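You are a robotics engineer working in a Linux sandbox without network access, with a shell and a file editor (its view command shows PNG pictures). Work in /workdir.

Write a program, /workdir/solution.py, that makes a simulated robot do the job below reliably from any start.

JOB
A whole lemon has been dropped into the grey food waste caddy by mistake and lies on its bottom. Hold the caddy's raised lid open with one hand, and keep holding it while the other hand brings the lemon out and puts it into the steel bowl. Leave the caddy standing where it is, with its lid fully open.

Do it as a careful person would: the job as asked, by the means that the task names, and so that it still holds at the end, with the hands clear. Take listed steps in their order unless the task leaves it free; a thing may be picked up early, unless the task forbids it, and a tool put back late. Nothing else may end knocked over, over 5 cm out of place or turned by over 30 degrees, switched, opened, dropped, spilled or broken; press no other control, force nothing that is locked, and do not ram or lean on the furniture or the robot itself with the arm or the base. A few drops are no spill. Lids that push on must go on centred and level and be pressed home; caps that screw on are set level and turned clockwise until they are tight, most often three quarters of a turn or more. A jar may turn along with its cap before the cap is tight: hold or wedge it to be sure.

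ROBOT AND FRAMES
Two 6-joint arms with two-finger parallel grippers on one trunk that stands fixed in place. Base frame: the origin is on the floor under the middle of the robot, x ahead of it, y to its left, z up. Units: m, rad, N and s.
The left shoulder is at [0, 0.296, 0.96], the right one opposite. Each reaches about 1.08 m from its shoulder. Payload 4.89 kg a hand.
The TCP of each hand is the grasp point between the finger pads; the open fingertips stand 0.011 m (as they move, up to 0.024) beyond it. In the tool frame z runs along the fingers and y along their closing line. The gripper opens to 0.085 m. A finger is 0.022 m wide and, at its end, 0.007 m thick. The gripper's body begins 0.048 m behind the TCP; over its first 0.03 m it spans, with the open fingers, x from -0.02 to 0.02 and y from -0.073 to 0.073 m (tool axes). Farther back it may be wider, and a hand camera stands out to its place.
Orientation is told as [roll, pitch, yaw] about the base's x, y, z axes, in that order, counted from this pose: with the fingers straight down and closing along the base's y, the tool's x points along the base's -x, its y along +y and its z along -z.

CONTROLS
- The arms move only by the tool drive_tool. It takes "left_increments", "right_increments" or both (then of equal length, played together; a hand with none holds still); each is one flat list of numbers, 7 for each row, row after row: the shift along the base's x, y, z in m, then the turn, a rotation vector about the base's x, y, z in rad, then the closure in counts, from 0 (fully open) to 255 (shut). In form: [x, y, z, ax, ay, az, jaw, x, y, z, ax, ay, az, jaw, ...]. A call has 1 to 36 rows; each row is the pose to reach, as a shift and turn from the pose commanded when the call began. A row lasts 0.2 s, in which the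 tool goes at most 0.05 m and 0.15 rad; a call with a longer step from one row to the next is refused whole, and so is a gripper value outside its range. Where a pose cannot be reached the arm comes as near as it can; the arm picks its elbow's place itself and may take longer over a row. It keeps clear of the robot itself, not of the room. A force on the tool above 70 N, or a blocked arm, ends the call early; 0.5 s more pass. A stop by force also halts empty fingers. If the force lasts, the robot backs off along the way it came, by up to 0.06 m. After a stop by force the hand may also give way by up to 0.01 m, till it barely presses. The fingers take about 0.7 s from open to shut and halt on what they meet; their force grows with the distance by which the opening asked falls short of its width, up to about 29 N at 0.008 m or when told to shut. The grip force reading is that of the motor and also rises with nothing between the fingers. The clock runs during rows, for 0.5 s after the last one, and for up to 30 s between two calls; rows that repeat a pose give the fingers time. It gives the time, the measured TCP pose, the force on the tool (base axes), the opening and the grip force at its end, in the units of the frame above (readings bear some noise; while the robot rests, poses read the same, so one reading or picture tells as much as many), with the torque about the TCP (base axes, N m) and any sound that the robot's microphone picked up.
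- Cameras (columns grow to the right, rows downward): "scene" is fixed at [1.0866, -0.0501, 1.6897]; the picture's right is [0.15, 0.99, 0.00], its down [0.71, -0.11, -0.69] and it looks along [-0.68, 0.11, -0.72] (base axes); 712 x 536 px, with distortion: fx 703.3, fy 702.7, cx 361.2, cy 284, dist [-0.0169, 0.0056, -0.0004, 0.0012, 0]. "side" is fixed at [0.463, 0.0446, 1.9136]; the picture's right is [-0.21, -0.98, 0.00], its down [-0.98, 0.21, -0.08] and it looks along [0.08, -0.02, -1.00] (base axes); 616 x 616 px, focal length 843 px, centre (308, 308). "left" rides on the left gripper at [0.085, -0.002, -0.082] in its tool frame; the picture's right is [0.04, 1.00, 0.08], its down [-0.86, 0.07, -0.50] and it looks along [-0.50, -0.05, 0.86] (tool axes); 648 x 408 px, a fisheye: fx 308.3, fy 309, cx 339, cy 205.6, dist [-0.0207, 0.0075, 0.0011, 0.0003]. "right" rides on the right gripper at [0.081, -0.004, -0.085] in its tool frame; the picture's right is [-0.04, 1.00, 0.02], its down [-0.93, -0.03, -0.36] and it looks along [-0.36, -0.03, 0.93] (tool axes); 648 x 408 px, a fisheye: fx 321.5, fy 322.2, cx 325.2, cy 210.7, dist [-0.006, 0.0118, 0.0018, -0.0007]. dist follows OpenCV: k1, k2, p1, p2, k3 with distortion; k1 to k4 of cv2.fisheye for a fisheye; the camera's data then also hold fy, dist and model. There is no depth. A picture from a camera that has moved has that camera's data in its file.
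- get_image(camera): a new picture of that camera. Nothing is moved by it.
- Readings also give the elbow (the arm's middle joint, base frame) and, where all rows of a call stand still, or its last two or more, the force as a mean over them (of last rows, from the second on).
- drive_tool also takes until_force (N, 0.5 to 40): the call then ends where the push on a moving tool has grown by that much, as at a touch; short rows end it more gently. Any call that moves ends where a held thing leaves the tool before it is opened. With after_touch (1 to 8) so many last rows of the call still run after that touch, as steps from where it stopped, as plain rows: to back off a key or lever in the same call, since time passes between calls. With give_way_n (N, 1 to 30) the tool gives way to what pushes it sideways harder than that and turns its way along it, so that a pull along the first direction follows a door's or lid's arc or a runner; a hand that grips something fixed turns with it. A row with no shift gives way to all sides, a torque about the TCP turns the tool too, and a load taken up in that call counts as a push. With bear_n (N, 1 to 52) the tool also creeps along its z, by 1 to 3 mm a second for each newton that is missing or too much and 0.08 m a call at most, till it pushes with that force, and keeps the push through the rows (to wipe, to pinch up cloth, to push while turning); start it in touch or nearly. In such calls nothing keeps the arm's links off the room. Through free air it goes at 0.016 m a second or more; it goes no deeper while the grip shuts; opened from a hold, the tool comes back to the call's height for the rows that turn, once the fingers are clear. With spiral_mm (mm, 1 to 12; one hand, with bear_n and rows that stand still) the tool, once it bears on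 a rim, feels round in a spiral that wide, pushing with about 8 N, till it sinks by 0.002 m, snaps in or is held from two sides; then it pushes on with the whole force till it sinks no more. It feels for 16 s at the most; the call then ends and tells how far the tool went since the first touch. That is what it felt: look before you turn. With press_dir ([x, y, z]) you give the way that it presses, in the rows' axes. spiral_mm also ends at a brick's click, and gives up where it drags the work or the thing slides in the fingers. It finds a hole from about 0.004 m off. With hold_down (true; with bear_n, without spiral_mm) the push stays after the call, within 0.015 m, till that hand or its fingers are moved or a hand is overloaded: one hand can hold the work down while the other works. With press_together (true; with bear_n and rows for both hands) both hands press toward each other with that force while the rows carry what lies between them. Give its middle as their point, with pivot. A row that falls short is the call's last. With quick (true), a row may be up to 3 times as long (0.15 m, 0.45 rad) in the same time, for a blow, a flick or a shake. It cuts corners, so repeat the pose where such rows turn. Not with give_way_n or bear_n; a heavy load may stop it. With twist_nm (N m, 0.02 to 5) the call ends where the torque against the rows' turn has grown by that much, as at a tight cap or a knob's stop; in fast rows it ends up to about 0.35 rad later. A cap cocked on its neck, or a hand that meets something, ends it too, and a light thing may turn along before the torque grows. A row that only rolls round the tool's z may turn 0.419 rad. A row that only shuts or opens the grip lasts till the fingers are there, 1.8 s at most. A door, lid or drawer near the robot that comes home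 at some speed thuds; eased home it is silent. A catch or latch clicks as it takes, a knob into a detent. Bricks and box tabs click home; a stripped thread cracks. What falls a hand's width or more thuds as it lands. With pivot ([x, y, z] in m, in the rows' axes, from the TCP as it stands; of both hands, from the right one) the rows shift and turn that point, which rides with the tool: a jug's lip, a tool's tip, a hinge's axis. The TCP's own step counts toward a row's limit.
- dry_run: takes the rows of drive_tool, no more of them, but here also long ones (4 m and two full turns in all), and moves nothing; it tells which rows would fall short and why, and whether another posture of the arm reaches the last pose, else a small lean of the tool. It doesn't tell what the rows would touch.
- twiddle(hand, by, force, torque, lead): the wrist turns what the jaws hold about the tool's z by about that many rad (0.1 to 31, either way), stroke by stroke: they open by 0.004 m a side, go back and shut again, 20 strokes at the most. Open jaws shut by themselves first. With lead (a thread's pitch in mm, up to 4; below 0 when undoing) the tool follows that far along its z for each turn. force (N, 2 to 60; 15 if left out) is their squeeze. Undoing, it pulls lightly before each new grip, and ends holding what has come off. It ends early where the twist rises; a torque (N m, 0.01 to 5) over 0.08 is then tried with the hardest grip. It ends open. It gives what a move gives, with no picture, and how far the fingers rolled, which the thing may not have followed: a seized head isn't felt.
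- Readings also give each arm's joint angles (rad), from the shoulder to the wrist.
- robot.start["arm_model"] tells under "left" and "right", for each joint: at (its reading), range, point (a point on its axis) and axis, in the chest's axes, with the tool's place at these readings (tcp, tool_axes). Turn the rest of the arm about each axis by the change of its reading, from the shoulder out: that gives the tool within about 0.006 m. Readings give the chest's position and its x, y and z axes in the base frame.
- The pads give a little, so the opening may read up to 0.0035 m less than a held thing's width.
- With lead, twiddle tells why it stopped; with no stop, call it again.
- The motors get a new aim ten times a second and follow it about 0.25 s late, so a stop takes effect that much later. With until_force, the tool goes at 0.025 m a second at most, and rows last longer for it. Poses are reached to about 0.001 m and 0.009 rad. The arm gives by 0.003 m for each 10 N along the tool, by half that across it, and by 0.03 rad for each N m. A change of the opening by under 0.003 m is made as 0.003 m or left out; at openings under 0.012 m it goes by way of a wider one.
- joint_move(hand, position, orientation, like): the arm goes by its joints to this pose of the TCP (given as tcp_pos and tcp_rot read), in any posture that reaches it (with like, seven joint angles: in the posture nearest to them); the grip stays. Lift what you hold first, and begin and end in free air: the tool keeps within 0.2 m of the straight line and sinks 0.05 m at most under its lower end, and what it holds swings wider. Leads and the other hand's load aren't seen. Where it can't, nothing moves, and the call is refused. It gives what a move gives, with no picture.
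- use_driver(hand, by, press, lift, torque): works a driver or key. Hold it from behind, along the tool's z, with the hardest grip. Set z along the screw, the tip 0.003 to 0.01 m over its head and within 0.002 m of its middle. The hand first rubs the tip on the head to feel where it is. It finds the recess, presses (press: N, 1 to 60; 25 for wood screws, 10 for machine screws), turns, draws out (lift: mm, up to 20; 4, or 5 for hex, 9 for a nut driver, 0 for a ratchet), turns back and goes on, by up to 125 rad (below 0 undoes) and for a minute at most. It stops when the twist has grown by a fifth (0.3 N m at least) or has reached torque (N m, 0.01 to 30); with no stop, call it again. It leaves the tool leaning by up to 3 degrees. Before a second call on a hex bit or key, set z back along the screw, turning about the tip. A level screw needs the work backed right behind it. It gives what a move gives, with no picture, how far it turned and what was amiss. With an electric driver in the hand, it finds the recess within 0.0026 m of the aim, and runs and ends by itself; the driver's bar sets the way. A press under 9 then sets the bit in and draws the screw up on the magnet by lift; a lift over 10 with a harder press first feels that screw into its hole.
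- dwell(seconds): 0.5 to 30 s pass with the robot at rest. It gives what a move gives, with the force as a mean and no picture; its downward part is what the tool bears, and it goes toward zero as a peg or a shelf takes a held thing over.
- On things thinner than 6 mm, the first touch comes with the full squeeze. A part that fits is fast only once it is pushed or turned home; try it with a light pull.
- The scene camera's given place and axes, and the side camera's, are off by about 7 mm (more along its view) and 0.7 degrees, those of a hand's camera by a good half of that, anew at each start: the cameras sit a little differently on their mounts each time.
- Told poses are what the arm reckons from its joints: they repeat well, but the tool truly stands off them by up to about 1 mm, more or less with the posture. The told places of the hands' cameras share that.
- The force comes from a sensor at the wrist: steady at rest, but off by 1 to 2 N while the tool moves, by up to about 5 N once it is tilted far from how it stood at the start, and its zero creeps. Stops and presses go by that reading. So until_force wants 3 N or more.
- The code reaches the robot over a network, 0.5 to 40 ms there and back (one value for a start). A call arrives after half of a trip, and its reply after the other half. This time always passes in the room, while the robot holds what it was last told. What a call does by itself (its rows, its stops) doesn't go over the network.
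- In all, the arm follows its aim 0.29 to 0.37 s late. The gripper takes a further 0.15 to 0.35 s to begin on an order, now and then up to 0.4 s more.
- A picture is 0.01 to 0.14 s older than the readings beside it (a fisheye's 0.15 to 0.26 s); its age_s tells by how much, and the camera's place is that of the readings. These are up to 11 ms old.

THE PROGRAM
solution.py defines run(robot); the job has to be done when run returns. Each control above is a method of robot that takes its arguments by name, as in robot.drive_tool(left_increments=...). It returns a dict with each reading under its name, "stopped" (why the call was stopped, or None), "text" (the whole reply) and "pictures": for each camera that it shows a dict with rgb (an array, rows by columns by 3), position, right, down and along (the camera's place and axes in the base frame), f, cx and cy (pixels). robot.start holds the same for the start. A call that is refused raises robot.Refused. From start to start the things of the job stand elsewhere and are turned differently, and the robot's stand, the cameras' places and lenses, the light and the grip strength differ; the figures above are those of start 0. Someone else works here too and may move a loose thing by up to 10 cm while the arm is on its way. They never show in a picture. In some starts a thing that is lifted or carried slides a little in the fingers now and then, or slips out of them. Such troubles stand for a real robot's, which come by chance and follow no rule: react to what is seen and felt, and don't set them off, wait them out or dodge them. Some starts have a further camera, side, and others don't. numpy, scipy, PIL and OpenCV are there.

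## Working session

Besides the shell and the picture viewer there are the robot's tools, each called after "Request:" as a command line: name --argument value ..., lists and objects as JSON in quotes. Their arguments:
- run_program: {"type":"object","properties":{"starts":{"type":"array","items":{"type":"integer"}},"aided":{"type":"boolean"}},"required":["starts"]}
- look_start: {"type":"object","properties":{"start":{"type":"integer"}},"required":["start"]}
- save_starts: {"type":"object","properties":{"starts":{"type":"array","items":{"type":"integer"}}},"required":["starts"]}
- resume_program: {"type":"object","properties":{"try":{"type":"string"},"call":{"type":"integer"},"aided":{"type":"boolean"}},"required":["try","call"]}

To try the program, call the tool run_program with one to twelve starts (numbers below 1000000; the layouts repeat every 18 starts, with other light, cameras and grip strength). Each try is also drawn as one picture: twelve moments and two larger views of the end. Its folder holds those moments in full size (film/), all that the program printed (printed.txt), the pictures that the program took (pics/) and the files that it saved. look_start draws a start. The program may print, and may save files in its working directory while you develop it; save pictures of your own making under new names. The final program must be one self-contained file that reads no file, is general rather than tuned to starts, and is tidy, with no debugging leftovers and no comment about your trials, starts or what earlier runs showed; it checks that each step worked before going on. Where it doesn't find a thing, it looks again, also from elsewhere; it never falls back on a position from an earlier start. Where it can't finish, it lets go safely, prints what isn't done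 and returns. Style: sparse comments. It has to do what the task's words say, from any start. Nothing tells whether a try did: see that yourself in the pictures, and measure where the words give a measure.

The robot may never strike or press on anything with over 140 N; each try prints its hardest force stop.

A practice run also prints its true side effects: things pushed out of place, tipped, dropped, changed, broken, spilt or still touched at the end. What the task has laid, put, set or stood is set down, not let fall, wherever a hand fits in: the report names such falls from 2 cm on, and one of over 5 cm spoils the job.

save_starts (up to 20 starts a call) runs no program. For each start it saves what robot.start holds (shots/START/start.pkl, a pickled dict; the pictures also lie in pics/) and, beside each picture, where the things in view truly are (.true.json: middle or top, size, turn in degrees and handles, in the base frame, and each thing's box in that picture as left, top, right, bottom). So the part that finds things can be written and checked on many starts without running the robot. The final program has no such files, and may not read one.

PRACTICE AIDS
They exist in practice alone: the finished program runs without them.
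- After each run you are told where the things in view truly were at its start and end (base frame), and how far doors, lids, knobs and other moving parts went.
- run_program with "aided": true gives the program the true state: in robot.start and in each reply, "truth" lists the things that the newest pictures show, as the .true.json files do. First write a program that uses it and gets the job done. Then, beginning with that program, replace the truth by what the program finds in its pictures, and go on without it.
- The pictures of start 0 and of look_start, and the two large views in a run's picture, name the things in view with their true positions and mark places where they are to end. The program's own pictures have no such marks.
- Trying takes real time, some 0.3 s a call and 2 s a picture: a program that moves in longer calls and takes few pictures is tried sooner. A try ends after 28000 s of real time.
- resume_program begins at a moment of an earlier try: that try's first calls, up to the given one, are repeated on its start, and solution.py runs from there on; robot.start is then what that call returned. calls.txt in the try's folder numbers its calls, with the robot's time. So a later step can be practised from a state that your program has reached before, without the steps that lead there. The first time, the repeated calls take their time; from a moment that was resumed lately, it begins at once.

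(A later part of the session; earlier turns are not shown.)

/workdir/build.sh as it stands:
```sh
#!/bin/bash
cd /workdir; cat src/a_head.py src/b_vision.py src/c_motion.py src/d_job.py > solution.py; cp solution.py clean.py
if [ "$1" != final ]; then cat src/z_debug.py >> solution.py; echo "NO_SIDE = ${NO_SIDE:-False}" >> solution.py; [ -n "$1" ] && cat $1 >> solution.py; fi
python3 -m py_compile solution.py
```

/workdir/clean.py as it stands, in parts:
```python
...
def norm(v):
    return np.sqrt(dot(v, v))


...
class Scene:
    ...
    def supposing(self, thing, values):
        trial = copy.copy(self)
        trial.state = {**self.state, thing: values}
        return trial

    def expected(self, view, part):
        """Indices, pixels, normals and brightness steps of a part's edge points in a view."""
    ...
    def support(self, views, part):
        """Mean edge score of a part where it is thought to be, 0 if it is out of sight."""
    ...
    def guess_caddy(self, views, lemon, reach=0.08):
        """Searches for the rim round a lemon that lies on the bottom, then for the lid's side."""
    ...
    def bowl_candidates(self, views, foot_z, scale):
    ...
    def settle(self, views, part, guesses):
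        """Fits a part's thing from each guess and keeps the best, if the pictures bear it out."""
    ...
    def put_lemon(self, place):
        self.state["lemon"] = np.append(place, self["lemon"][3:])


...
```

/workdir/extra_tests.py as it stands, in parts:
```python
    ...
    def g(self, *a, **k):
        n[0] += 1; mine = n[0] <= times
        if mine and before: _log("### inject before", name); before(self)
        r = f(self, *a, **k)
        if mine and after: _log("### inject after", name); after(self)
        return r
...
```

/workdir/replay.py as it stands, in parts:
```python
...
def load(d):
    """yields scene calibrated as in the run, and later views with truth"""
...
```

```bash
cd /workdir && cat src/d_job.py src/z_debug.py
```

```text
# ---------------------------------------------------------------- the job

class Job:
    SURVEY_SPOTS = [(0.58, 0.2), (0.68, 0.16), (0.5, 0.32), (0.72, 0.34), (0.58, 0.2)]
    CLOSE_LOOKS = [(1.1, 0.35, 0.0), (0.0, 0.1, -0.5), (0.0, 0.15, 0.2), (-1.5, 0.2, 0.0)]

    def __init__(self, robot):
        self.rig = Rig(robot)
        self.scene = Scene(robot.start["pictures"])
        self.home = {hand: self.rig.pose(hand) for hand in HANDS}
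        self.holder, self.picker = HANDS
        self.way_out = {}
        self.grasp = None
        self.surveyed = self.loaded = False
        self.undone = {"lemon": "the lemon is not in the bowl",
                       "lid": "the lid is not confirmed fully open",
                       "hands": "the hands are not drawn back"}

    def planner(self, hand):
        other = HANDS[1 - HANDS.index(hand)]
        return Planner(self.rig.arms[hand], self.scene, self.rig.spheres(other))

    def travel(self, hand, goal):
        """Goes to a pose through free air."""
        rig = self.rig
        loaded = self.loaded and hand == self.picker
        spheres = np.vstack([hand_spheres(rig.opening(hand)), LEMON_SPHERE * loaded])
        for slack in (0.004, 0.004, 0.02):
            path = self.planner(hand).route(rig.pose(hand), goal, spheres)
            if loaded:
                self.keep_grip()
            rig.follow(hand, path, 0.03 if loaded else 0.04)
            if loaded:
                self.keep_grip()
            if rig.is_at(hand, goal, slack):
                return
        raise Failure(f"the {hand} arm did not reach its goal")

    def keep_grip(self, least=LEAST_SQUEEZE):
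        """Closes in steps to a moderate squeeze, since a hard one would crush the lemon."""
        rig, hand = self.rig, self.picker
        rig.wait(0.5)
        while rig.squeeze(hand) < least and rig.asked[hand] > 0.04:
            step = max(JAW_STEP, (AIMED_SQUEEZE - rig.squeeze(hand)) / JAW_STIFFNESS)
            rig.set_opening(hand, rig.asked[hand] - step)
        self.loaded = rig.squeeze(hand) >= least
        if not self.loaded:
            raise Setback("the lemon is not in the fingers")
        self.scene.put_lemon(rig.pose(hand)[0])

    def back_out(self, hand):
        """Leaves the caddy, bowl or lid the way that the hand came."""
        if hand not in self.way_out:
            return
        for slack in (0.004, 0.004, 0.02):
            self.rig.follow(hand, [self.way_out[hand]], stride=0.02)
            if self.rig.is_at(hand, self.way_out[hand], slack):
                del self.way_out[hand]
                return
        raise Failure(f"the {hand} hand could not be drawn back")

    def let_go(self, hand):
        self.rig.set_opening(hand, max(self.rig.asked[hand], RELEASE_OPENING))
        self.loaded = self.loaded and hand != self.picker
        self.back_out(hand)

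    # ---- looking

    def overlook(self, aside, distance, yaw=0.0, lean_x=0.0, lean_y=0.0):
        """A pose whose camera sees the caddy's mouth, or a point aside of it toward the lid."""
        caddy = self.scene["caddy"]
        side = np.sign(np.cos(caddy[3]))
        target = caddy[:3] + caddy[4] * CADDY_HEIGHT * Z + side * aside * Y
        axes = hand_axes(side * yaw, side * lean_x, lean_y)
        return target - axes @ [0.08 - 0.25 * distance, 0, distance - 0.08], axes

    def over_caddy(self):
        return self.overlook(0.0, 0.2, -0.8, 0.3)

    def over_bowl(self):
        return self.planner(self.picker).place(self.rig.pose(self.picker))[0]

    def survey(self):
        """Finds the things from above. The hand on the lid's side becomes the holder."""
        rig, start = self.rig, self.rig.robot.start
        views = [rig.view(*entry) for entry in start["pictures"].items()]
        height = start["chest position"][2] + 0.38
        for x, y in self.SURVEY_SPOTS:
            for hand, side in zip(HANDS, (1, -1)):
                position, axes = rig.pose(hand)
                rig.follow(hand, [(np.array([*position[:2], height]), axes),
                                  (np.array([x, side * y, height]), FINGERS_DOWN)])
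            views += rig.look(*HANDS, *([] if views else rig.fixed_cameras))
            self.scene = Scene(start["pictures"])
            if self.scene.discover(views):
                self.holder, self.picker = HANDS[::int(np.sign(np.cos(self.scene["caddy"][3])))]
                if self.inspect(views):
                    return
            views = []
        raise Failure("the caddy, the lemon and the bowl were not all found")

    def inspect(self, views):
        """Looks from several sides, which fixes both the things and the cameras' mounts."""
        rig, scene = self.rig, self.scene
        self.travel(self.holder, self.overlook(0.13, 0.33, lean_y=-0.6))
        views = views + rig.look(self.holder)
        self.travel(self.holder, self.overlook(0.3, 0.35))
        for angles in self.CLOSE_LOOKS:
            self.travel(self.picker, self.overlook(0.0, 0.24, *angles))
            views += rig.look(self.picker)
            scene.find_lemon(views[-1:])
            scene.calibrate(views, list(PARTS), (0.012, 0.004, 0))
            if not scene.shown(views[-1:], "tub"):
                return False
        scene.note_lookalikes(views)
        self.travel(self.picker, self.over_caddy())
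        return scene.shown(views, "tub")

    def find(self, thing, *first):
        """Finds a thing afresh: with the named cameras, with all, then from other places."""
        rig = self.rig
        finder = getattr(self.scene, "find_" + thing)
        others = [camera for camera in rig.cameras if camera not in first]
        for vantage in (None, self.over_caddy, self.over_bowl, lambda: self.home[self.picker]):
            if vantage:
                self.travel(self.picker, vantage())
            views = []
            for cameras in (first, others):
                views += rig.look(*cameras)
                if finder(views):
                    return views
        raise Failure(f"the {thing} was lost from sight")

    # ---- the lid

    def lid_grip(self, angle=None):
        """Poses above and astride the middle of the lid's free edge."""
        caddy = self.scene["caddy"]
        middle, lid_axes = lid_frame(np.append(caddy[:5], angle or caddy[5]))
        hinge, outward, _ = lid_axes.T
        near = -np.sign(hinge[0]) * hinge
        axes = np.column_stack([near, np.cross(near, outward), -outward]) @ turn(-0.25 * Y)
        edge = middle + caddy[4] * LID_SHAPE[1] * outward
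        return (edge + 0.06 * outward, axes), (edge - 0.008 * outward, axes)

    def holds_lid(self):
        return self.rig.squeeze(self.holder) > 4 and 0.007 < self.rig.opening(self.holder) < 0.022

    def lid_is_open(self):
        return self.scene["caddy"][5] > LID_OPEN - 0.04

    def hold_lid(self):
        rig, hand = self.rig, self.holder
        for attempt in range(6):
            if self.holds_lid():
                return
            if hand in self.way_out:
                self.let_go(hand)
            self.travel(hand, self.lid_grip()[0])
            self.find("lid" if attempt else "caddy", *rig.cameras)
            above, astride = self.lid_grip()
            if not rig.is_at(hand, above, 0.01):
                continue
            self.way_out[hand] = above
            rig.follow(hand, [astride], stride=0.01, until_force=6)
            self.find("caddy", self.picker)
            if rig.is_at(hand, self.lid_grip()[1], 0.006):
                rig.set_opening(hand, 0.03)
                rig.set_opening(hand, LID_OPENING)
                if self.holds_lid() and not self.lid_is_open():
                    self.swing_lid_open()
        if not self.holds_lid():
            raise Failure("the lid could not be gripped")

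    def swing_lid_open(self):
        caddy = self.scene["caddy"]
        for angle in np.linspace(caddy[5], LID_OPEN, int((LID_OPEN - caddy[5]) / 0.1) + 2)[1:]:
            if not self.rig.follow(self.holder, [self.lid_grip(angle)[1]], 0.005, until_force=4):
                break
            caddy[5] = angle
        self.way_out[self.holder] = self.lid_grip()[0]

    def release_lid(self):
        for attempt in range(3):
            if attempt:
                self.hold_lid()
            self.let_go(self.holder)
            self.find("lid", *self.rig.cameras)
            if self.lid_is_open():
                return
        raise Failure("the lid does not stay fully open")

    # ---- the lemon

    def check_lemon(self, planned, views, slack):
        if not self.scene.find_lemon(views):
            raise Setback("the lemon is not under the hand")
        change = self.scene["lemon"] - planned
        if max(norm(change[:2]), 0.015 * abs(np.sin(change[3]))) > slack:
            raise Setback("the lemon has moved")

    def reach_lemon(self, choosy):
        """Brings the open fingers round the lemon, watching it on the way."""
        rig, scene, hand = self.rig, self.scene, self.picker
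        caddy, lemon = scene["caddy"], scene["lemon"]
        high, low, room = self.planner(hand).pick(rig.pose(hand), lemon)
        if room < 0:
            self.travel(hand, self.over_caddy())
            raise Setback("the hand has no room round the lemon")
        self.travel(hand, high)
        rig.set_opening(hand, FULL_OPENING)
        slack = 0.003 if choosy else 0.008
        self.check_lemon(lemon, self.find("caddy", hand), slack)
        if norm(scene["caddy"][:2] - caddy[:2]) > slack or not rig.is_at(hand, high):
            raise Setback("the caddy has moved")
        self.way_out[hand], self.grasp = high, (high, low)
        if choosy:
            self.descend(blend(low, high, 0.055 / norm(high[0] - low[0])))
            self.check_lemon(lemon, rig.look(hand), 0.005)
        self.descend(low)

    def descend(self, goal):
        self.rig.follow(self.picker, [goal], stride=0.01, until_force=5)
        if not self.rig.is_at(self.picker, goal):
            raise Setback("the hand met something on its way down")

    def relay_lemon(self, lemon):
        rig, hand = self.rig, self.picker
        opening = np.clip(rig.opening(hand) + 0.012, RELEASE_OPENING, FULL_OPENING)
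        high, low = self.planner(hand).relaying(rig.pose(hand), lemon, opening, self.grasp[0][0][2])
        if rig.follow(hand, [(low[0] + 0.002 * Z, low[1])], 0.01, until_force=10):
            self.way_out[hand] = high
        else:
            rig.follow(hand, [self.grasp[1]], 0.01, until_force=10)
        rig.set_opening(hand, opening)

    def pick_lemon(self, choosy):
        """Lifts the lemon out. If choosy, a poor grip only serves to lay it better."""
        rig, scene, hand = self.rig, self.scene, self.picker
        planned = scene["lemon"]
        self.reach_lemon(choosy)
        rig.set_opening(hand, RELEASE_OPENING)
        self.keep_grip(LEAST_SQUEEZE + 1)
        scene.find_lemon(rig.look(hand))
        lemon = np.append(scene["lemon"][:3], planned[3:])
        position, axes = rig.pose(hand)
        secure = (abs((lemon[:3] - position) @ axes[:, 0]) < 0.007
                  and skew(axes, lemon) < SQUARE_ENOUGH + 0.05
                  and rig.opening(hand) < 2 * lemon[4] * LEMON_RADII[2])
        if choosy and not secure:
            self.relay_lemon(lemon)
            raise Setback("the lemon needs a squarer grip")
        scene.lemon_lifted = True
        self.back_out(hand)
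        self.keep_grip()

    def lower_lemon(self, high, low):
        """Lowers the lemon till it is borne. False if that is not at the expected height."""
        rig, hand = self.rig, self.picker
        self.way_out[hand] = high
        rig.follow(hand, [blend(low, high, 0.03 / norm(high[0] - low[0]))], 0.01, until_force=4)
        if not rig.reading["stopped"]:
            rig.follow(hand, [(low[0] - 0.012 * Z, low[1])], 0.004, until_force=4)
        return rig.pose(hand)[0][2] < low[0][2] + 0.026

    def place_lemon(self):
        rig, scene, hand = self.rig, self.scene, self.picker
        scene.find_bowl(rig.look(self.holder, *rig.fixed_cameras))
        for _ in range(6):
            bowl = scene["bowl"]
            high, low, room = self.planner(hand).place(rig.pose(hand))
            if room < -0.004:
                raise Failure("the arm has no room over the bowl")
            self.travel(hand, high)
            self.find("bowl", hand, self.holder)
            self.hold_lid()
            if rig.is_at(hand, high, 0.02) and norm(scene["bowl"][:2] - bowl[:2]) < 0.004:
                if self.lower_lemon(high, low):
                    self.let_go(hand)
                    return
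                self.back_out(hand)
                self.keep_grip()
        raise Failure("the lemon could not be lowered into the bowl")

    def lemon_is_in_bowl(self):
        """Lets the lemon come to rest and finds it, wherever it is."""
        rig, scene = self.rig, self.scene
        rig.wait(2.0)
        if scene.lemon_lifted:
            self.find("bowl", *HANDS)
        self.find("lemon", *(rig.cameras if scene.lemon_lifted else [self.picker]))
        return in_bowl(scene["bowl"], scene["lemon"])

    def move_lemon(self):
        for attempt in itertools.count():
            self.hold_lid()
            if self.lemon_is_in_bowl():
                return
            if attempt == 12:
                raise Failure("the lemon could not be brought over")
            try:
                self.pick_lemon(choosy=attempt < 8 and self.scene.in_caddy(self.scene["lemon"]))
                self.place_lemon()
            except Setback as setback:
                print("Looking again:", setback)
                self.let_go(self.picker)

    # ---- as a whole

    def withdraw(self):
        for hand in (self.picker, self.holder):
            self.travel(hand, self.home[hand])
        del self.undone["hands"]

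    def run(self):
        self.survey()
        self.surveyed = True
        self.move_lemon()
        del self.undone["lemon"]
        self.travel(self.picker, self.overlook(0.0, 0.28, *self.CLOSE_LOOKS[1]))
        self.release_lid()
        del self.undone["lid"]
        self.withdraw()

    def give_up(self):
        """Puts a held lemon back where it was taken, and frees both hands."""
        if self.loaded:
            with contextlib.suppress(Setback):
                self.back_out(self.picker)
                self.travel(self.picker, self.grasp[0])
                self.lower_lemon(*self.grasp)
        for hand in (self.picker, self.holder):
            self.let_go(hand)
        if self.surveyed:
            self.withdraw()


def run(robot):
    job = Job(robot)
    try:
        job.run()
    except (Failure, robot.Refused) as failure:
        print("Stopped:", failure)
        with contextlib.suppress(Failure, robot.Refused):
            job.give_up()
        print("Not done:", "; ".join(job.undone.values()))


import pickle, time
_run = run
_LOG = []
_T = {}
_OUT = open("log.txt", "w")
def _log(*a):
    print(*a, file=_OUT, flush=True)
def _fmt(x):
    if isinstance(x, np.ndarray):
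        if x.shape == (3, 3):
            return "R" + str(np.round(Rotation.from_matrix(x @ FINGERS_DOWN).as_euler("xyz", degrees=True)).astype(int).tolist())
        return str(np.round(x, 4).tolist())
    if isinstance(x, (list, tuple)):
        return "(" + " ".join(_fmt(v) for v in x) + ")"
    if isinstance(x, View):
        return x.camera
    return f"{x:.4f}" if isinstance(x, float) else str(x)
def _wrap(cls, name, extra=None):
    f = getattr(cls, name)
    def g(self, *a, **k):
        t = time.process_time(); r = f(self, *a, **k)
        if not (name == "settle" and a[2] == []): _log(f"  {name} {time.process_time()-t:.1f}s ->", _fmt(r), extra(self, *a) if extra else "")
        return r
    setattr(cls, name, g)
for _n in ("pick", "place", "route", "relaying"):
    if hasattr(Planner, _n): _wrap(Planner, _n)
_wrap(Scene, "settle", lambda s, v, p, *g: f"{p} " + (_fmt(s[PARTS[p][0]]) + " " + " ".join(f"{x.camera}:{s.support([x], p):.2f}" for x in v) if PARTS[p][0] in s.state else ""))
_wrap(Scene, "yellow_in_bowl", lambda s, v: v.camera)
_wrap(Scene, "calibrate", lambda s, *a: " ".join(f"{k} {_fmt(v)}" for k, v in s.state.items() if k in ("caddy", "bowl", "lemon")))
class _Proxy:
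    def __init__(self, robot):
        self.r = robot; self.start = dict(robot.start); self.Refused = robot.Refused
        if NO_SIDE: self.start["pictures"] = {c: p for c, p in robot.start["pictures"].items() if c != "side"}
        _LOG.append(("start", {}, self.start)); self.truth(robot.start)
    def truth(self, r):
        for t in r.get("truth") or []:
            if t["name"] in ("lemon", "steel scraps bowl", "food waste caddy", "food waste caddy lid"):
                v = (t["centre"], t.get("yaw"), t.get("tilt"), t.get("now"), t.get("foot_top_z"))
                if _T.get(t["name"]) != v: _log("    TRUE", t["name"][-9:], *[x for x in v if x is not None])
                _T[t["name"]] = v
    def __getattr__(self, name):
        def call(**k):
            r = getattr(self.r, name)(**k); _LOG.append((name, k, r))
            if name == "drive_tool":
                h = "left" if "left_increments" in k else "right"
                snd = [l for l in r["text"].split("\n") if "sound" in l or "heard" in l]
                _log(len(_LOG) - 1, r["time_s"], h, len(k[h + "_increments"]) // 7, r[h + "_tcp_pos"], "jaw", k[h + "_increments"][-1], r[h + "_opening"], r[h + "_gripper_force"], "F", r["left_wrist_force"], r["right_wrist_force"], r["stopped"] or "", *snd)
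            self.truth(r)
            return r
        return call
def run(robot):
    try:
        _run(_Proxy(robot))
    finally:
        pickle.dump(_LOG, open("log.pkl", "wb"))
```

```bash
cd /workdir && ./build.sh extra_tests.py && tail -3 solution.py
```

```text
    _setup(SCEN[int(os.getcwd().split("start")[-1])])
    _dbg(robot)
SCEN = {20: "A", 22: "D", 23: "D2", 25: "F", 26: "C3", 28: "E", 29: "C2"}
```

```bash
cd /workdir && ls runs | tail -5 && tail -2 solution.py
```

```text
025_start23
025_start25
025_start26
025_start28
025_start29
    _dbg(robot)
SCEN = {20: "A", 22: "D", 23: "D2", 25: "F", 26: "C3", 28: "E", 29: "C2"}
```

Request:
run_program --starts '[22,26,28]' --aided true

```text
start 22: the program ran to its end; ended at 199 s after 111 calls; force stops 0; side effects: none; picture: runs/026_start22/film.png
truly, at the start (base frame, m): food waste caddy lid middle [0.609, 0.044, 1.105], turned to 108.0 degrees (shut 0.0, open 108.0); lemon middle [0.624, -0.082, 0.866], turned -83.0 degrees; steel scraps bowl middle [0.566, 0.397, 0.869], turned 21.0 degrees; food waste caddy handle middle [0.614, 0.009, 0.983], turned to -94.0 degrees (shut -94.0, open 94.0); food waste caddy middle [0.624, -0.082, 0.925], turned 7.0 degrees
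truly, at the end (base frame, m): food waste caddy lid middle [0.609, 0.047, 1.105], turned to 108.0 degrees (shut 0.0, open 108.0); lemon middle [0.572, 0.396, 0.866], turned 50.0 degrees; steel scraps bowl middle [0.566, 0.397, 0.869], turned 21.0 degrees; food waste caddy handle middle [0.613, 0.012, 0.983], turned to -94.0 degrees (shut -94.0, open 94.0); food waste caddy middle [0.623, -0.079, 0.925], turned 6.0 degrees
truly, parts that move: food waste caddy lid turns from 0 (shut) to 108 (open) degrees: 108 at the start, 107.5 to 108 on the way, 108 at the end; food waste caddy handle turns from -94 (shut) to 94 (open) degrees: -94 at the start, -94 to -94 on the way, -94 at the end
scenario D
Looking again: the lemon is not in the fingers

start 26: the program ran to its end; ended at 259 s after 124 calls; force stops 0; side effects: none; picture: runs/026_start26/film.png
truly, at the start (base frame, m): food waste caddy lid middle [0.618, -0.029, 1.104], turned to 108.0 degrees (shut 0.0, open 108.0); lemon middle [0.622, -0.15, 0.876], turned -88.0 degrees; steel scraps bowl middle [0.537, 0.156, 0.88], turned -78.0 degrees; food waste caddy handle middle [0.619, -0.063, 0.987], turned to -94.0 degrees (shut -94.0, open 94.0)
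truly, at the end (base frame, m): food waste caddy lid middle [0.618, -0.027, 1.104], turned to 108.0 degrees (shut 0.0, open 108.0); lemon middle [0.546, 0.13, 0.876], turned 145.0 degrees; steel scraps bowl middle [0.538, 0.155, 0.88], turned -78.0 degrees; food waste caddy handle middle [0.619, -0.061, 0.987], turned to -94.0 degrees (shut -94.0, open 94.0)
truly, parts that move: food waste caddy lid turns from 0 (shut) to 108 (open) degrees: 108 at the start, 106.7 to 108 on the way, 108 at the end; food waste caddy handle turns from -94 (shut) to 94 (open) degrees: -94 at the start, -94 to -94 on the way, -94 at the end
scenario C3
Looking again: the lemon has moved
Looking again: the lemon needs a squarer grip
Looking again: the lemon is not in the fingers

start 28: the program ran to its end; ended at 185 s after 88 calls; force stops 0; side effects: none; picture: runs/026_start28/film.png
truly, at the start (base frame, m): food waste caddy lid middle [0.616, -0.133, 1.101], turned to 108.0 degrees (shut 0.0, open 108.0); lemon middle [0.604, -0.257, 0.866], turned -96.0 degrees; steel scraps bowl middle [0.592, 0.238, 0.869], turned 141.0 degrees; food waste caddy handle middle [0.612, -0.168, 0.98], turned to -94.0 degrees (shut -94.0, open 94.0); food waste caddy middle [0.604, -0.257, 0.923], turned -6.0 degrees
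truly, at the end (base frame, m): food waste caddy lid middle [0.616, -0.131, 1.101], turned to 108.0 degrees (shut 0.0, open 108.0); lemon middle [0.604, 0.193, 0.863], turned 150.0 degrees; steel scraps bowl middle [0.6, 0.22, 0.869], turned 136.0 degrees; food waste caddy handle middle [0.612, -0.166, 0.98], turned to -94.0 degrees (shut -94.0, open 94.0); food waste caddy middle [0.603, -0.256, 0.923], turned -6.0 degrees
truly, parts that move: food waste caddy lid turns from 0 (shut) to 108 (open) degrees: 108 at the start, 107.6 to 108 on the way, 108 at the end; food waste caddy handle turns from -94 (shut) to 94 (open) degrees: -94 at the start, -94 to -94 on the way, -94 at the end
scenario E
Looking again: the lemon has moved
Looking again: the lemon has moved
```

```bash
cd /workdir && cut -c1-210 runs/026_start28/log.txt | tail -90
```

```text
  settle 0.1s -> True tub [0.6038, -0.2561, 0.8325, -0.0982, 0.9476, 1.8846] right:0.88
  settle 0.1s -> True lemon [0.5912, -0.264, 0.8655, 1.4854, 0.996] right:0.91
    TRUE lemon [0.591, -0.261, 0.866] -90.0 27 [0.82, 0.912]
  settle 0.1s -> True lemon [0.591, -0.2638, 0.8655, 1.4863, 0.996] right:0.91
  pick 8.8s -> (([0.596, -0.2724, 1.078] R[-2, 6, -96]) ([0.594, -0.2641, 0.8655] R[-2, 6, -96]) 0.0057) 
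  route 0.0s -> (([0.596, -0.2724, 1.078] R[-2, 6, -96])) 
32 74.7 right 9 [0.596, -0.2724, 1.0783] jaw 0.0 0.0853 0.0 F [-0.1, 1.3, -0.5] [0.6, 0.6, 0.7] 
    TRUE caddy lid [0.616, -0.132, 1.101] 107.7
    TRUE lemon [0.591, -0.26, 0.866] -90.0 27 [0.82, 0.912]
  settle 0.1s -> True tub [0.6038, -0.2564, 0.8325, -0.0984, 0.9476, 1.8846] right:0.91
  settle 0.1s -> True lemon [0.5909, -0.2631, 0.8656, 1.4775, 0.996] right:0.91
34 82.7 right 25 [0.5946, -0.2668, 0.9201] jaw 0.0 0.0853 0.1 F [-0.6, 1.5, 0.2] [0.3, 0.0, 0.6] 
    TRUE lemon [0.59, -0.26, 0.866] -90.0 27 [0.82, 0.912]
  settle 0.1s -> True lemon [0.5913, -0.2615, 0.8656, 1.4967, 0.996] right:0.86
36 86.2 right 10 [0.594, -0.2632, 0.8662] jaw 0.0 0.0853 0.0 F [0.2, 1.8, 1.7] [0.3, -0.1, 1.1] 
    TRUE lemon [0.59, -0.259, 0.866] -90.0 27 [0.82, 0.912]
37 87.9 right 3 [0.594, -0.2631, 0.8662] jaw 30.0 0.0753 0.0 F [0.2, 1.3, 0.8] [0.0, -0.3, 1.1] 
    TRUE caddy lid [0.616, -0.132, 1.101] 107.8
39 90.5 right 3 [0.594, -0.2631, 0.8662] jaw 46.0 0.0705 0.1 F [0.1, 1.5, 1.6] [-0.1, -0.1, 1.0] 
40 92.0 right 3 [0.594, -0.2631, 0.8662] jaw 62.0 0.0645 0.0 F [0.0, 1.4, 1.1] [-0.1, -0.2, 1.1] 
41 93.7 right 3 [0.594, -0.2631, 0.8662] jaw 77.0 0.0591 0.0 F [-0.1, 1.4, 0.1] [0.2, 0.0, 0.9] 
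    TRUE lemon [0.592, -0.259, 0.866] -90.0 26 [0.82, 0.911]
42 96.0 right 3 [0.5939, -0.2631, 0.8659] jaw 93.0 0.0551 3.2 F [0.0, 0.9, 0.2] [-0.1, 0.6, 1.0] stopped in row 3 (right hand): the held thing left the tool; the commanded pose is now the measured one
    TRUE caddy lid [0.616, -0.132, 1.101] 107.7
    TRUE lemon [0.594, -0.259, 0.866] -90.0 26 [0.82, 0.912]
43 98.2 right 3 [0.594, -0.2631, 0.8664] jaw 106.0 0.0537 15.4 F [-0.1, 0.3, 0.0] [-0.2, 0.3, 3.7] 
    TRUE caddy lid [0.616, -0.132, 1.101] 107.8
    TRUE lemon [0.594, -0.259, 0.866] -90.0 27 [0.82, 0.912]
  settle 0.1s -> True lemon [0.5947, -0.2601, 0.8654, 1.4555, 0.996] right:0.71
45 102.4 right 17 [0.5955, -0.2724, 1.0772] jaw 106.0 0.0532 15.0 F [-0.4, 0.7, -0.3] [0.8, 0.0, -0.6] 
    TRUE caddy lid [0.616, -0.132, 1.101] 107.6
    TRUE lemon [0.595, -0.268, 1.077] -90.0 26 [1.031, 1.123]
  settle 0.1s -> True bowl [0.5915, 0.2364, 0.8337, 0.9988] left:0.66 scene:0.86 side:0.97
  place 1.5s -> (([0.5515, 0.2876, 0.9775] R[2, -2, -66]) ([0.5941, 0.2353, 0.8667] R[2, -2, -66]) 0.0106) 
  route 4.0s -> (([0.4093, -0.1838, 1.0908] R[28, 10, -81]) ([0.572, 0.3156, 0.9825] R[43, -24, -81]) ([0.5515, 0.2876, 0.9775] R[2, -2, -66])) 
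    TRUE ste caddy [0.603, -0.256, 0.923] -6.0 0 [0.833, 1.013]
51 118.0 right 36 [0.5689, 0.3075, 0.9845] jaw 106.0 0.0524 13.0 F [-1.0, 0.9, 0.2] [-0.6, 0.2, -5.4] 
    TRUE lemon [0.57, 0.312, 0.98] -66.0 58 [0.929, 1.031]
    TRUE ste caddy [0.604, -0.256, 0.923] -6.0 0 [0.833, 1.013]
52 121.5 right 14 [0.553, 0.2879, 0.9777] jaw 106.0 0.0524 12.5 F [-1.1, 1.1, -0.1] [0.2, -0.4, -1.1] 
    TRUE lemon [0.55, 0.293, 0.974] -58.0 24 [0.93, 1.019]
    TRUE ste caddy [0.603, -0.256, 0.923] -6.0 0 [0.833, 1.013]
  settle 0.1s -> True bowl [0.5917, 0.239, 0.8327, 0.9964] right:0.90 left:0.62
### inject before lower_lemon
56 124.3 right 3 [0.5529, 0.2879, 0.9776] jaw 0.0 0.0848 0.0 F [-0.7, 1.1, -0.2] [0.3, -0.7, -0.1] 
    TRUE lemon [0.599, 0.19, 0.863] 146.0 142 [0.816, 0.91]
    TRUE raps bowl [0.604, 0.221, 0.869] 134.0 0 [0.833, 0.905]
57 126.2 right 3 [0.5529, 0.2879, 0.9776] jaw 106.0 0.05 0.1 F [-1.0, 1.0, 0.1] [0.4, -0.5, 0.0] 
58 131.5 right 16 [0.5838, 0.2475, 0.8921] jaw 106.0 0.05 0.1 F [-0.9, 1.0, 0.2] [0.2, -0.1, 0.0] 
59 135.1 right 17 [0.5932, 0.2363, 0.8591] jaw 106.0 0.05 0.5 F [-1.0, 1.0, -0.2] [0.0, -0.3, 1.4] stopped in row 16 (right hand): the force on the tool changed by as much as was asked; the commanded pose now l
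    TRUE lemon [0.605, 0.188, 0.863] 150.0 147 [0.817, 0.909]
    TRUE raps bowl [0.605, 0.219, 0.869] 135.0 0 [0.833, 0.905]
60 136.8 right 3 [0.5932, 0.2363, 0.8591] jaw 30.0 0.0748 0.0 F [-1.2, 1.2, -0.1] [0.2, -0.9, 0.2] 
    TRUE lemon [0.606, 0.193, 0.863] 150.0 157 [0.82, 0.906]
    TRUE raps bowl [0.602, 0.219, 0.869] 136.0 0 [0.833, 0.905]
61 139.9 right 12 [0.5511, 0.2878, 0.9774] jaw 30.0 0.0748 0.0 F [-1.0, 1.2, 0.1] [0.8, -0.4, -0.9] 
    TRUE lemon [0.604, 0.193, 0.863] 150.0 157 [0.82, 0.906]
    TRUE raps bowl [0.6, 0.22, 0.869] 136.0 0 [0.833, 0.905]
  settle 0.1s -> False bowl [0.5917, 0.239, 0.8327, 0.9964] left:0.41 right:0.36
  settle 0.1s -> True bowl [0.807, 0.0655, 0.8321, 0.9727] left:0.69 right:0.00
  yellow_in_bowl 0.0s -> None right
  yellow_in_bowl 0.0s -> None left
  yellow_in_bowl 0.0s -> None scene
  yellow_in_bowl 0.0s -> None side
  settle 0.0s -> True lemon [0.6049, 0.1969, 0.8595, 2.6092, 0.996] left:0.85
  pick 1.7s -> (([0.5888, 0.2586, 0.9775] R[0, -13, -34]) ([0.6049, 0.197, 0.8655] R[0, -13, -34]) 0.0110) 
  route 3.8s -> (([0.5799, 0.3281, 0.9675] R[22, -25, -49]) ([0.5741, 0.3241, 0.9695] R[18, -28, -47]) ([0.5888, 0.2586, 0.9775] R[0, -13, -34])) 
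69 152.1 right 15 [0.5891, 0.2579, 0.9777] jaw 30.0 0.0748 0.1 F [-0.4, 0.9, -0.1] [-0.7, 0.1, -1.3] 
70 153.8 right 3 [0.5891, 0.2579, 0.9777] jaw 0.0 0.0848 0.0 F [-1.3, 1.1, -0.4] [-0.7, 0.1, -1.2] 
  settle 0.0s -> False tub [0.6038, -0.2564, 0.8325, -0.0984, 0.9476, 1.8846] right:0.00
  settle 0.0s -> False tub [0.6038, -0.2564, 0.8325, -0.0984, 0.9476, 1.8846] right:0.00
  settle 0.0s -> True tub [0.4837, -0.3763, 0.8325, 0.1796, 0.9476, 1.8846] right:0.82
  yellow_in_bowl 0.0s -> [0.8195, 0.0871, 0.8651] right
  settle 0.1s -> False bowl [0.807, 0.0655, 0.8321, 0.9727] left:0.76 right:0.43
  settle 0.3s -> True bowl [0.5999, 0.22, 0.8325, 0.9951] left:0.72 right:0.89
  yellow_in_bowl 0.0s -> [0.5874, 0.1983, 0.8655] right
  route 3.7s -> (([0.5738, 0.2229, 0.9549] R[-3, -48, -24]) ([0.4054, -0.2507, 1.2787] R[-7, -44, 7]) ([0.3968, -0.3957, 1.1924] R[6, -29, -2])) 
79 169.6 right 36 [0.3984, -0.3661, 1.2094] jaw 0.0 0.0848 0.0 F [-1.1, 0.7, -0.2] [0.2, 1.4, -2.1] 
80 170.9 right 3 [0.3964, -0.396, 1.1923] jaw 0.0 0.0848 0.2 F [-0.8, 0.8, 0.3] [0.1, 1.0, -1.3] 
81 172.9 left 3 [0.6187, -0.1085, 1.175] jaw 30.0 0.0756 0.0 F [-0.6, 0.1, 0.1] [0.0, 0.9, -1.7] 
    TRUE caddy lid [0.616, -0.131, 1.101] 108.0
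82 175.0 left 7 [0.6196, -0.0884, 1.2392] jaw 30.0 0.0756 0.0 F [-0.8, 0.2, 0.2] [0.4, 0.9, -1.3] 
  settle 0.1s -> False tub [0.4837, -0.3763, 0.8325, 0.1796, 0.9476, 1.8846] scene:0.29 right:0.22 left:0.48 side:0.25
  settle 0.1s -> False tub [0.4837, -0.3763, 0.8325, 0.1796, 0.9476, 1.8846] scene:0.29 right:0.22 left:0.48 side:0.25
  settle 0.2s -> True tub [0.6033, -0.2555, 0.8325, -0.0996, 0.9476, 1.8861] scene:0.93 right:0.90 left:0.90 side:0.80
  settle 0.8s -> True lid [0.6033, -0.2555, 0.8325, -0.0996, 0.9476, 1.8861] scene:0.85 right:0.92 left:0.67 side:0.79
  route 0.0s -> (([0.4788, -0.2919, 1.2519] R[0, 0, 0])) 
87 181.7 right 7 [0.4789, -0.2918, 1.2509] jaw 0.0 0.0848 0.1 F [-0.7, -0.3, 0.1] [-0.5, -0.9, 0.2] 
  route 0.0s -> (([0.3585, 0.1473, 1.3136] R[0, 0, 0])) 
88 185.3 left 15 [0.3583, 0.1472, 1.3143] jaw 30.0 0.0756 0.0 F [0.2, -0.2, 0.3] [0.3, -0.6, -0.1] 
```

View /workdir/runs/026_start26/film.png

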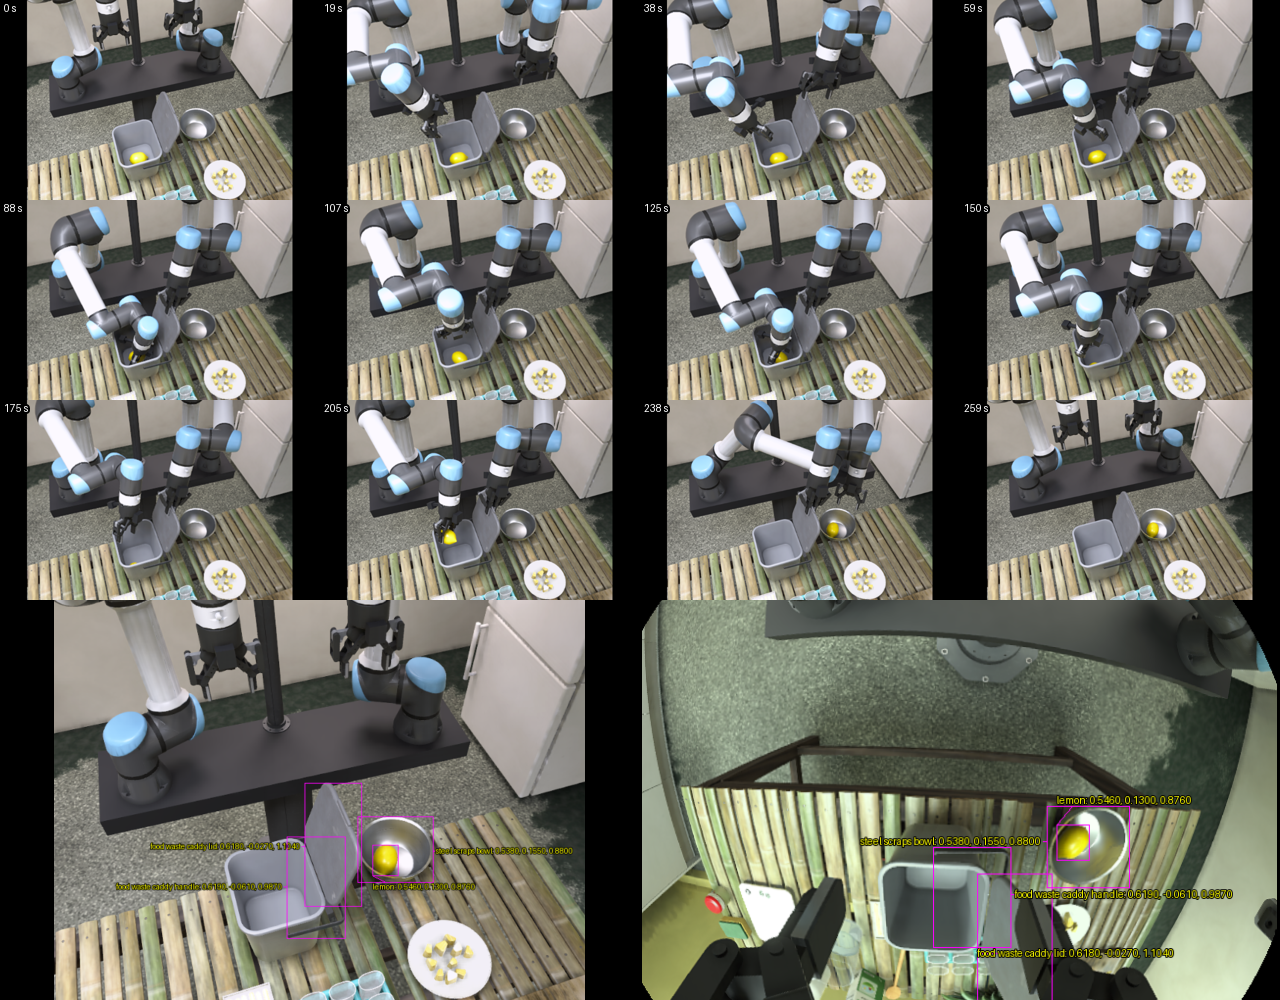

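```bash
cd /workdir && cat replay.py ed.py dev.py; cat calib_check.py | head -50; ls runs/026_start28 runs/026_start28/pics | head -70; nproc
```

```text
import sys,glob,time; sys.path.insert(0,'/workdir')
from dev import *
import clean as S
class Fake:
    def __init__(s,start): s.start=start
def load(d):
    """yields scene calibrated as in the run, and later views with truth"""
    L=pickle.load(open(f'/workdir/runs/{d}/log.pkl','rb'))
    job=S.Job(Fake(L[0][2]));rig,sc=job.rig,job.scene;out=[];T={};views=[rig.view(*e) for e in L[0][2]['pictures'].items()];n0=len(views)
    for i,(nm,k,r) in enumerate(L):
        for t in r.get('truth') or []: T[t['name']]=t
        if nm in('drive_tool','dwell'):
            rig.reading=r
        if nm=='get_image':
            v=rig.view(k['camera'],r['pictures'][k['camera']]);v.rgb=r['pictures'][k['camera']]['rgb']
            if len(views)<n0+7:
                views.append(v)
                if len(views)==n0+2 and not sc.discover(views): print('discover failed',d);views=[];n0=len(rig.fixed_cameras);sc=job.scene=S.Scene(L[0][2]['pictures'])
                if len(views)>n0+3: sc.find_lemon(views[-1:]); sc.calibrate(views,list(S.PARTS),(.012,.004,0))
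                if len(views)==n0+7: sc.note_lookalikes(views); job.T=dict(T); job.views=views
            else: out.append((i,v,dict(T),rig.pose('right'),rig.squeeze('right')>3,rig.reading))
    return job,out
def draw(sc,v,parts):
    m=v.rgb[...,::-1].copy()
    for p in parts:
        for x,y in sc.expected(v,p)[1]: cv2.circle(m,(int(x),int(y)),1,(0,0,255),-1)
    return m
class F:
    def __init__(s,p): s.p='/workdir/src/'+p; s.s=open(s.p).read()
    def __enter__(s): return s
    def __exit__(s,e,*a):
        if not e: open(s.p,'w').write(s.s)
    def __call__(s,a,b,n=1):
        assert s.s.count(a)==n,(s.s.count(a),a); s.s=s.s.replace(a,b)
    def between(s,a,b,new):
        i=s.s.index(a);j=s.s.index(b,i); s.s=s.s[:i]+new+s.s[j:]
import pickle,cv2,numpy as np
from scipy.spatial.transform import Rotation as Ro
R0=np.diag([-1.,1,-1])
def project(p,P):
    P=np.asarray(P,float); q=(P-p['position'])@np.array([p['right'],p['down'],p['along']]).T
    x,y,z=q[...,0],q[...,1],q[...,2]; k=p.get('dist')
    if p.get('model')=='fisheye':
        r=np.hypot(x,y)+1e-12; t=np.arctan2(r,z); t2=t*t
        d=t*(1+t2*(k[0]+t2*(k[1]+t2*(k[2]+t2*k[3]))))/r; u,v=x*d,y*d
    else:
        u,v=x/z,y/z
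        if k is not None:
            r2=u*u+v*v; g=1+r2*(k[0]+r2*(k[1]+r2*k[4]))
            u,v=u*g+2*k[2]*u*v+k[3]*(r2+2*u*u),v*g+k[2]*(r2+2*v*v)+2*k[3]*u*v
    return np.stack([p['f']*u+p['cx'],p.get('fy',p['f'])*v+p['cy']],-1)
def rect(p,o,a,b,ra,rb,res=.0005,gamma=.6,grid=.02):
    A=np.arange(ra[0],ra[1],res);B=np.arange(rb[0],rb[1],res)
    P=np.array(o)+A[None,:,None]*np.array(a)+B[:,None,None]*np.array(b)
    uv=project(p,P).astype(np.float32)
    im=cv2.remap(p['rgb'][...,::-1].copy(),uv[...,0],uv[...,1],cv2.INTER_CUBIC)
    im=(255*(im/255.)**gamma).astype(np.uint8); o2=im.copy()
    for g in np.arange(-.5,.5,grid):
        i=int(round((g-ra[0])/res));j=int(round((g-rb[0])/res))
        cv2.line(o2,(i,0),(i,9999),(0,0,255),1);cv2.line(o2,(0,j),(9999,j),(0,0,255),1)
    im=cv2.addWeighted(im,.75,o2,.25,0)
    for g in np.arange(-.5,.5,grid):
        i=int(round((g-ra[0])/res));j=int(round((g-rb[0])/res))
        cv2.putText(im,str(round(g*1000)),(i-8,10),0,.35,(0,255,255));cv2.putText(im,str(round(g*1000)),(0,j+3),0,.35,(0,255,255))
    return im
def tile(ims,n):
    h=max(i.shape[0] for i in ims);w=max(i.shape[1] for i in ims)
    ims=[cv2.copyMakeBorder(i,0,h-i.shape[0],0,w-i.shape[1],0) for i in ims]
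    ims+=[ims[0]*0]*(-len(ims)%n)
    return np.vstack([np.hstack(ims[r:r+n]) for r in range(0,len(ims),n)])
import os; os.environ['OMP_NUM_THREADS']='1'; os.environ['OPENBLAS_NUM_THREADS']='1'
from replay import *
from multiprocessing import Pool
def one(d):
    job,out=load(d); sc=job.scene; T=job.T
    def err(T):
        l=sc['lemon']; return np.round((l[:3]-T['lemon']['centre'])*1000).astype(int).tolist(), int((np.degrees(l[3])-T['lemon']['yaw']+90)%180-90)
    s=f"{d} size {T['lemon']['size'][0]} scale {sc['lemon'][4]:.3f} {err(T)} bowl {np.round((sc['bowl'][:2]-T['steel scraps bowl']['centre'][:2])*1000,1)} look {len(sc.lookalikes)} |"
    for i,v,T,pose,held,rd in out:
        if v.camera=='right' and S.in_caddy(sc['caddy'],np.array(T['lemon']['centre'])):
            ok=sc.find_lemon([v]); e=err(T); s+=f" {'H' if held else ''}{sc.support([v],'lemon'):.2f}{'' if ok else 'X'}({e[0][0]},{e[0][1]},{e[1]})"
    return s
if __name__=='__main__':
    ds=[p.split('/')[-1] for a in sys.argv[1:] for p in sorted(glob.glob(f'/workdir/runs/{a}_start*'))]
    with Pool(4) as p:
        for s in p.imap(one,ds): print(s,flush=True)
runs/026_start28:
calls.txt
film
film.png
log.pkl
log.txt
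pics
printed.txt
solution.py

runs/026_start28/pics:
000_left.json
000_left.png
000_right.json
000_right.png
000_scene.json
000_scene.png
000_side.json
000_side.png
004_left.json
004_left.png
005_right.json
005_right.png
008_left.json
008_left.png
012_right.json
012_right.png
014_right.json
014_right.png
017_right.json
017_right.png
020_right.json
020_right.png
024_scene.json
024_scene.png
025_right.json
025_right.png
026_left.json
026_left.png
027_side.json
027_side.png
029_right.json
029_right.png
034_right.json
034_right.png
037_right.json
037_right.png
039_right.json
039_right.png
042_right.json
042_right.png
045_right.json
045_right.png
056_right.json
056_right.png
060_left.json
060_left.png
061_scene.json
061_scene.png
062_side.json
062_side.png
069_right.json
069_right.png
070_left.json
070_left.png
081_left.json
081_left.png
082_right.json
082_right.png
083_scene.json
2
```

```bash
cd /workdir && cat > false_test.py <<'EOF'
import os; os.environ['OMP_NUM_THREADS']='1'; os.environ['OPENBLAS_NUM_THREADS']='1'
from replay import *
from multiprocessing import Pool
def cnt(sc,vs,p): return [len(sc.expected(v,p)[0]) for v in vs]
def one(d):
    job,out=load(d); sc=job.scene; rng=np.random.default_rng(1); groups=[];last=-9
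    for i,v,T,pose,held,rd in out:
        if i!=last+1: groups.append([[],T])
        if v.camera not in [x.camera for x in groups[-1][0]]: groups[-1][0].append(v)
        last=i
    res=[]
    for vs,T in groups:
        sc.put_lemon(np.array(T['lemon']['centre']))
        for part,thing in(('tub','caddy'),('bowl','bowl')):
            t=sc.supposing(thing,sc[thing]); t.ENOUGH={part:0.0}; t.settle(vs,part,[sc[thing]])
            res.append((d,'T',part,[v.camera for v in vs],cnt(t,vs,part),t.support(vs,part),[round(t.support([v],part),2) for v in vs]))
            for k in range(2):
                a=rng.uniform(0,6.28); g=sc[thing].copy(); g[:2]+=.22*np.array([np.cos(a),np.sin(a)])
                t=sc.supposing(thing,g); t.ENOUGH={part:0.0}
                if part=='tub':
                    kept=np.array([0,0,1,0,1,1],bool); gs=[np.where(kept,g,t.guess_caddy(vs,g[:3]+S.LEMON_REST*S.Z,.13))]
                else:
                    if k: continue
                    gs=[b for b in t.bowl_candidates(vs,*g[2:]) if S.norm(b[:2]-sc[thing][:2])>.04]
                t.settle(vs,part,gs); e=S.norm(t[thing][:2]-sc[thing][:2])
                if e>.02: res.append((d,'F',part,[v.camera for v in vs],cnt(t,vs,part),t.support(vs,part),[round(t.support([v],part),2) for v in vs],round(e,2)))
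    return res
if __name__=='__main__':
    ds=[p.split('/')[-1] for a in sys.argv[1:] for p in sorted(glob.glob(f'/workdir/runs/{a}_start*'))]
    with Pool(2) as p: R=sum(p.map(one,ds),[])
    pickle.dump(R,open('/tmp/false.pkl','wb'))
EOF
time python3 false_test.py 019 && python3 - <<'EOF'
import pickle,collections,numpy as np
R=pickle.load(open('/tmp/false.pkl','rb'))
G=collections.defaultdict(list)
for r in R:
    if r[1]=='T': G[r[2],tuple(sorted(r[3]))].append((sum(r[4]),round(float(r[5]),2)))
for k,v in G.items(): print(k,sorted(v)[::max(1,len(v)//22)])
for part in('tub','bowl'):
    for r in sorted([r for r in R if r[1]=='F' and r[2]==part],key=lambda r:-r[5])[:14]: print(r[0],part,r[3],r[4],round(r[5],2),[float(x) for x in r[6]],r[7])
EOF
```

```text
('tub', ('left', 'right')) [(118, 0.56), (120, 0.63), (122, 0.68), (123, 0.77), (128, 0.91), (132, 0.71), (136, 0.69), (147, 0.75), (157, 0.63), (162, 0.85), (166, 0.47), (177, 0.67), (296, 0.88), (306, 0.88), (311, 0.84), (313, 0.79), (315, 0.84), (322, 0.79), (322, 0.89), (329, 0.84), (335, 0.88), (345, 0.81), (345, 0.86), (352, 0.8)]
('bowl', ('left', 'right')) [(92, 0.93), (94, 0.92), (101, 0.71), (105, 0.8), (108, 0.73), (108, 0.91), (119, 0.97), (128, 0.88), (132, 0.88), (134, 0.89), (144, 0.9), (145, 0.86), (153, 0.87), (163, 0.9), (169, 0.93), (174, 0.81), (176, 0.81), (180, 0.96), (183, 0.81), (183, 0.91), (187, 0.83), (190, 0.8), (196, 0.93), (218, 0.73)]
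('tub', ('right',)) [(26, 0.6), (35, 0.43), (38, 0.5), (42, 0.46), (48, 0.56), (54, 0.57), (57, 0.51), (58, 0.81), (64, 0.37), (79, 0.54), (178, 0.87), (186, 0.83), (188, 0.85), (189, 0.83), (189, 0.88), (190, 0.83), (190, 0.86), (191, 0.87), (191, 0.87), (191, 0.89), (192, 0.82), (192, 0.89), (193, 0.8), (194, 0.82), (197, 0.85), (201, 0.81), (216, 0.91)]
('bowl', ('right',)) [(0, 0.0), (0, 0.0), (0, 0.0), (0, 0.0), (0, 0.0), (0, 0.0), (0, 0.0), (0, 0.0), (0, 0.0), (0, 0.0), (0, 0.0), (0, 0.0), (0, 0.0), (0, 0.0), (0, 0.0), (0, 0.0), (0, 0.0), (0, 0.0), (0, 0.0), (0, 0.0), (0, 0.0), (0, 0.0), (0, 0.0), (0, 0.0), (0, 0.0), (0, 0.0), (10, 0.0)]
('tub', ('left', 'scene', 'side')) [(307, 0.82), (312, 0.83), (323, 0.82), (324, 0.81), (350, 0.78), (360, 0.88), (364, 0.81), (380, 0.87), (386, 0.83), (388, 0.85), (399, 0.87), (434, 0.88)]
('bowl', ('left', 'scene', 'side')) [(176, 0.89), (196, 0.84), (199, 0.9), (233, 0.77), (252, 0.85), (258, 0.85), (258, 0.87), (279, 0.89), (290, 0.82), (293, 0.78), (309, 0.82), (326, 0.8)]
019_start26 tub ['right', 'left'] [0, 108] 0.66 [0.0, 0.66] 0.39
019_start21 tub ['left', 'right'] [80, 0] 0.59 [0.59, 0.0] 0.21
019_start32 tub ['left', 'scene', 'side'] [0, 155, 78] 0.55 [0.0, 0.56, 0.53] 0.21
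019_start31 tub ['left', 'scene', 'side'] [46, 54, 32] 0.53 [0.37, 0.77, 0.36] 0.22
019_start28 tub ['left', 'right'] [164, 116] 0.52 [0.49, 0.55] 0.2
019_start28 tub ['right', 'left'] [0, 111] 0.51 [0.0, 0.51] 0.2
019_start22 tub ['left', 'right'] [112, 149] 0.51 [0.61, 0.44] 0.25
019_start26 tub ['left', 'right'] [60, 180] 0.51 [0.7, 0.44] 0.03
019_start26 tub ['left', 'right'] [47, 180] 0.5 [0.69, 0.45] 0.03
019_start22 tub ['left', 'right'] [163, 136] 0.49 [0.45, 0.54] 0.2
019_start24 tub ['right', 'left'] [59, 104] 0.49 [0.37, 0.55] 0.2
019_start24 tub ['right'] [60] 0.48 [0.48] 0.23
019_start30 tub ['left', 'right'] [163, 120] 0.48 [0.39, 0.6] 0.21
019_start24 tub ['left', 'right'] [162, 136] 0.47 [0.4, 0.56] 0.2
019_start30 bowl ['right'] [74] 0.82 [0.82] 0.66
019_start24 bowl ['right'] [85] 0.76 [0.76] 0.54
019_start27 bowl ['right'] [92] 0.75 [0.75] 0.59
019_start22 bowl ['right'] [108] 0.75 [0.75] 0.6
019_start29 bowl ['right'] [110] 0.74 [0.74] 0.61
019_start24 bowl ['left', 'right'] [79, 96] 0.74 [0.73, 0.74] 0.63
019_start32 bowl ['right', 'left'] [53, 78] 0.7 [0.74, 0.68] 0.53
019_start28 bowl ['right', 'left'] [0, 100] 0.69 [0.0, 0.69] 0.5
019_start28 bowl ['right'] [99] 0.69 [0.69] 0.65
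019_start24 bowl ['left', 'right'] [103, 84] 0.69 [0.61, 0.77] 0.62
019_start32 bowl ['right', 'left'] [53, 79] 0.69 [0.72, 0.66] 0.53
019_start25 bowl ['left', 'right'] [82, 101] 0.68 [0.62, 0.73] 0.69
019_start29 bowl ['right', 'left'] [68, 107] 0.68 [0.65, 0.7] 0.5
019_start29 bowl ['right', 'left'] [49, 107] 0.67 [0.6, 0.71] 0.5
real	3m40.929s
user	6m51.482s
sys	0m2.038s
```

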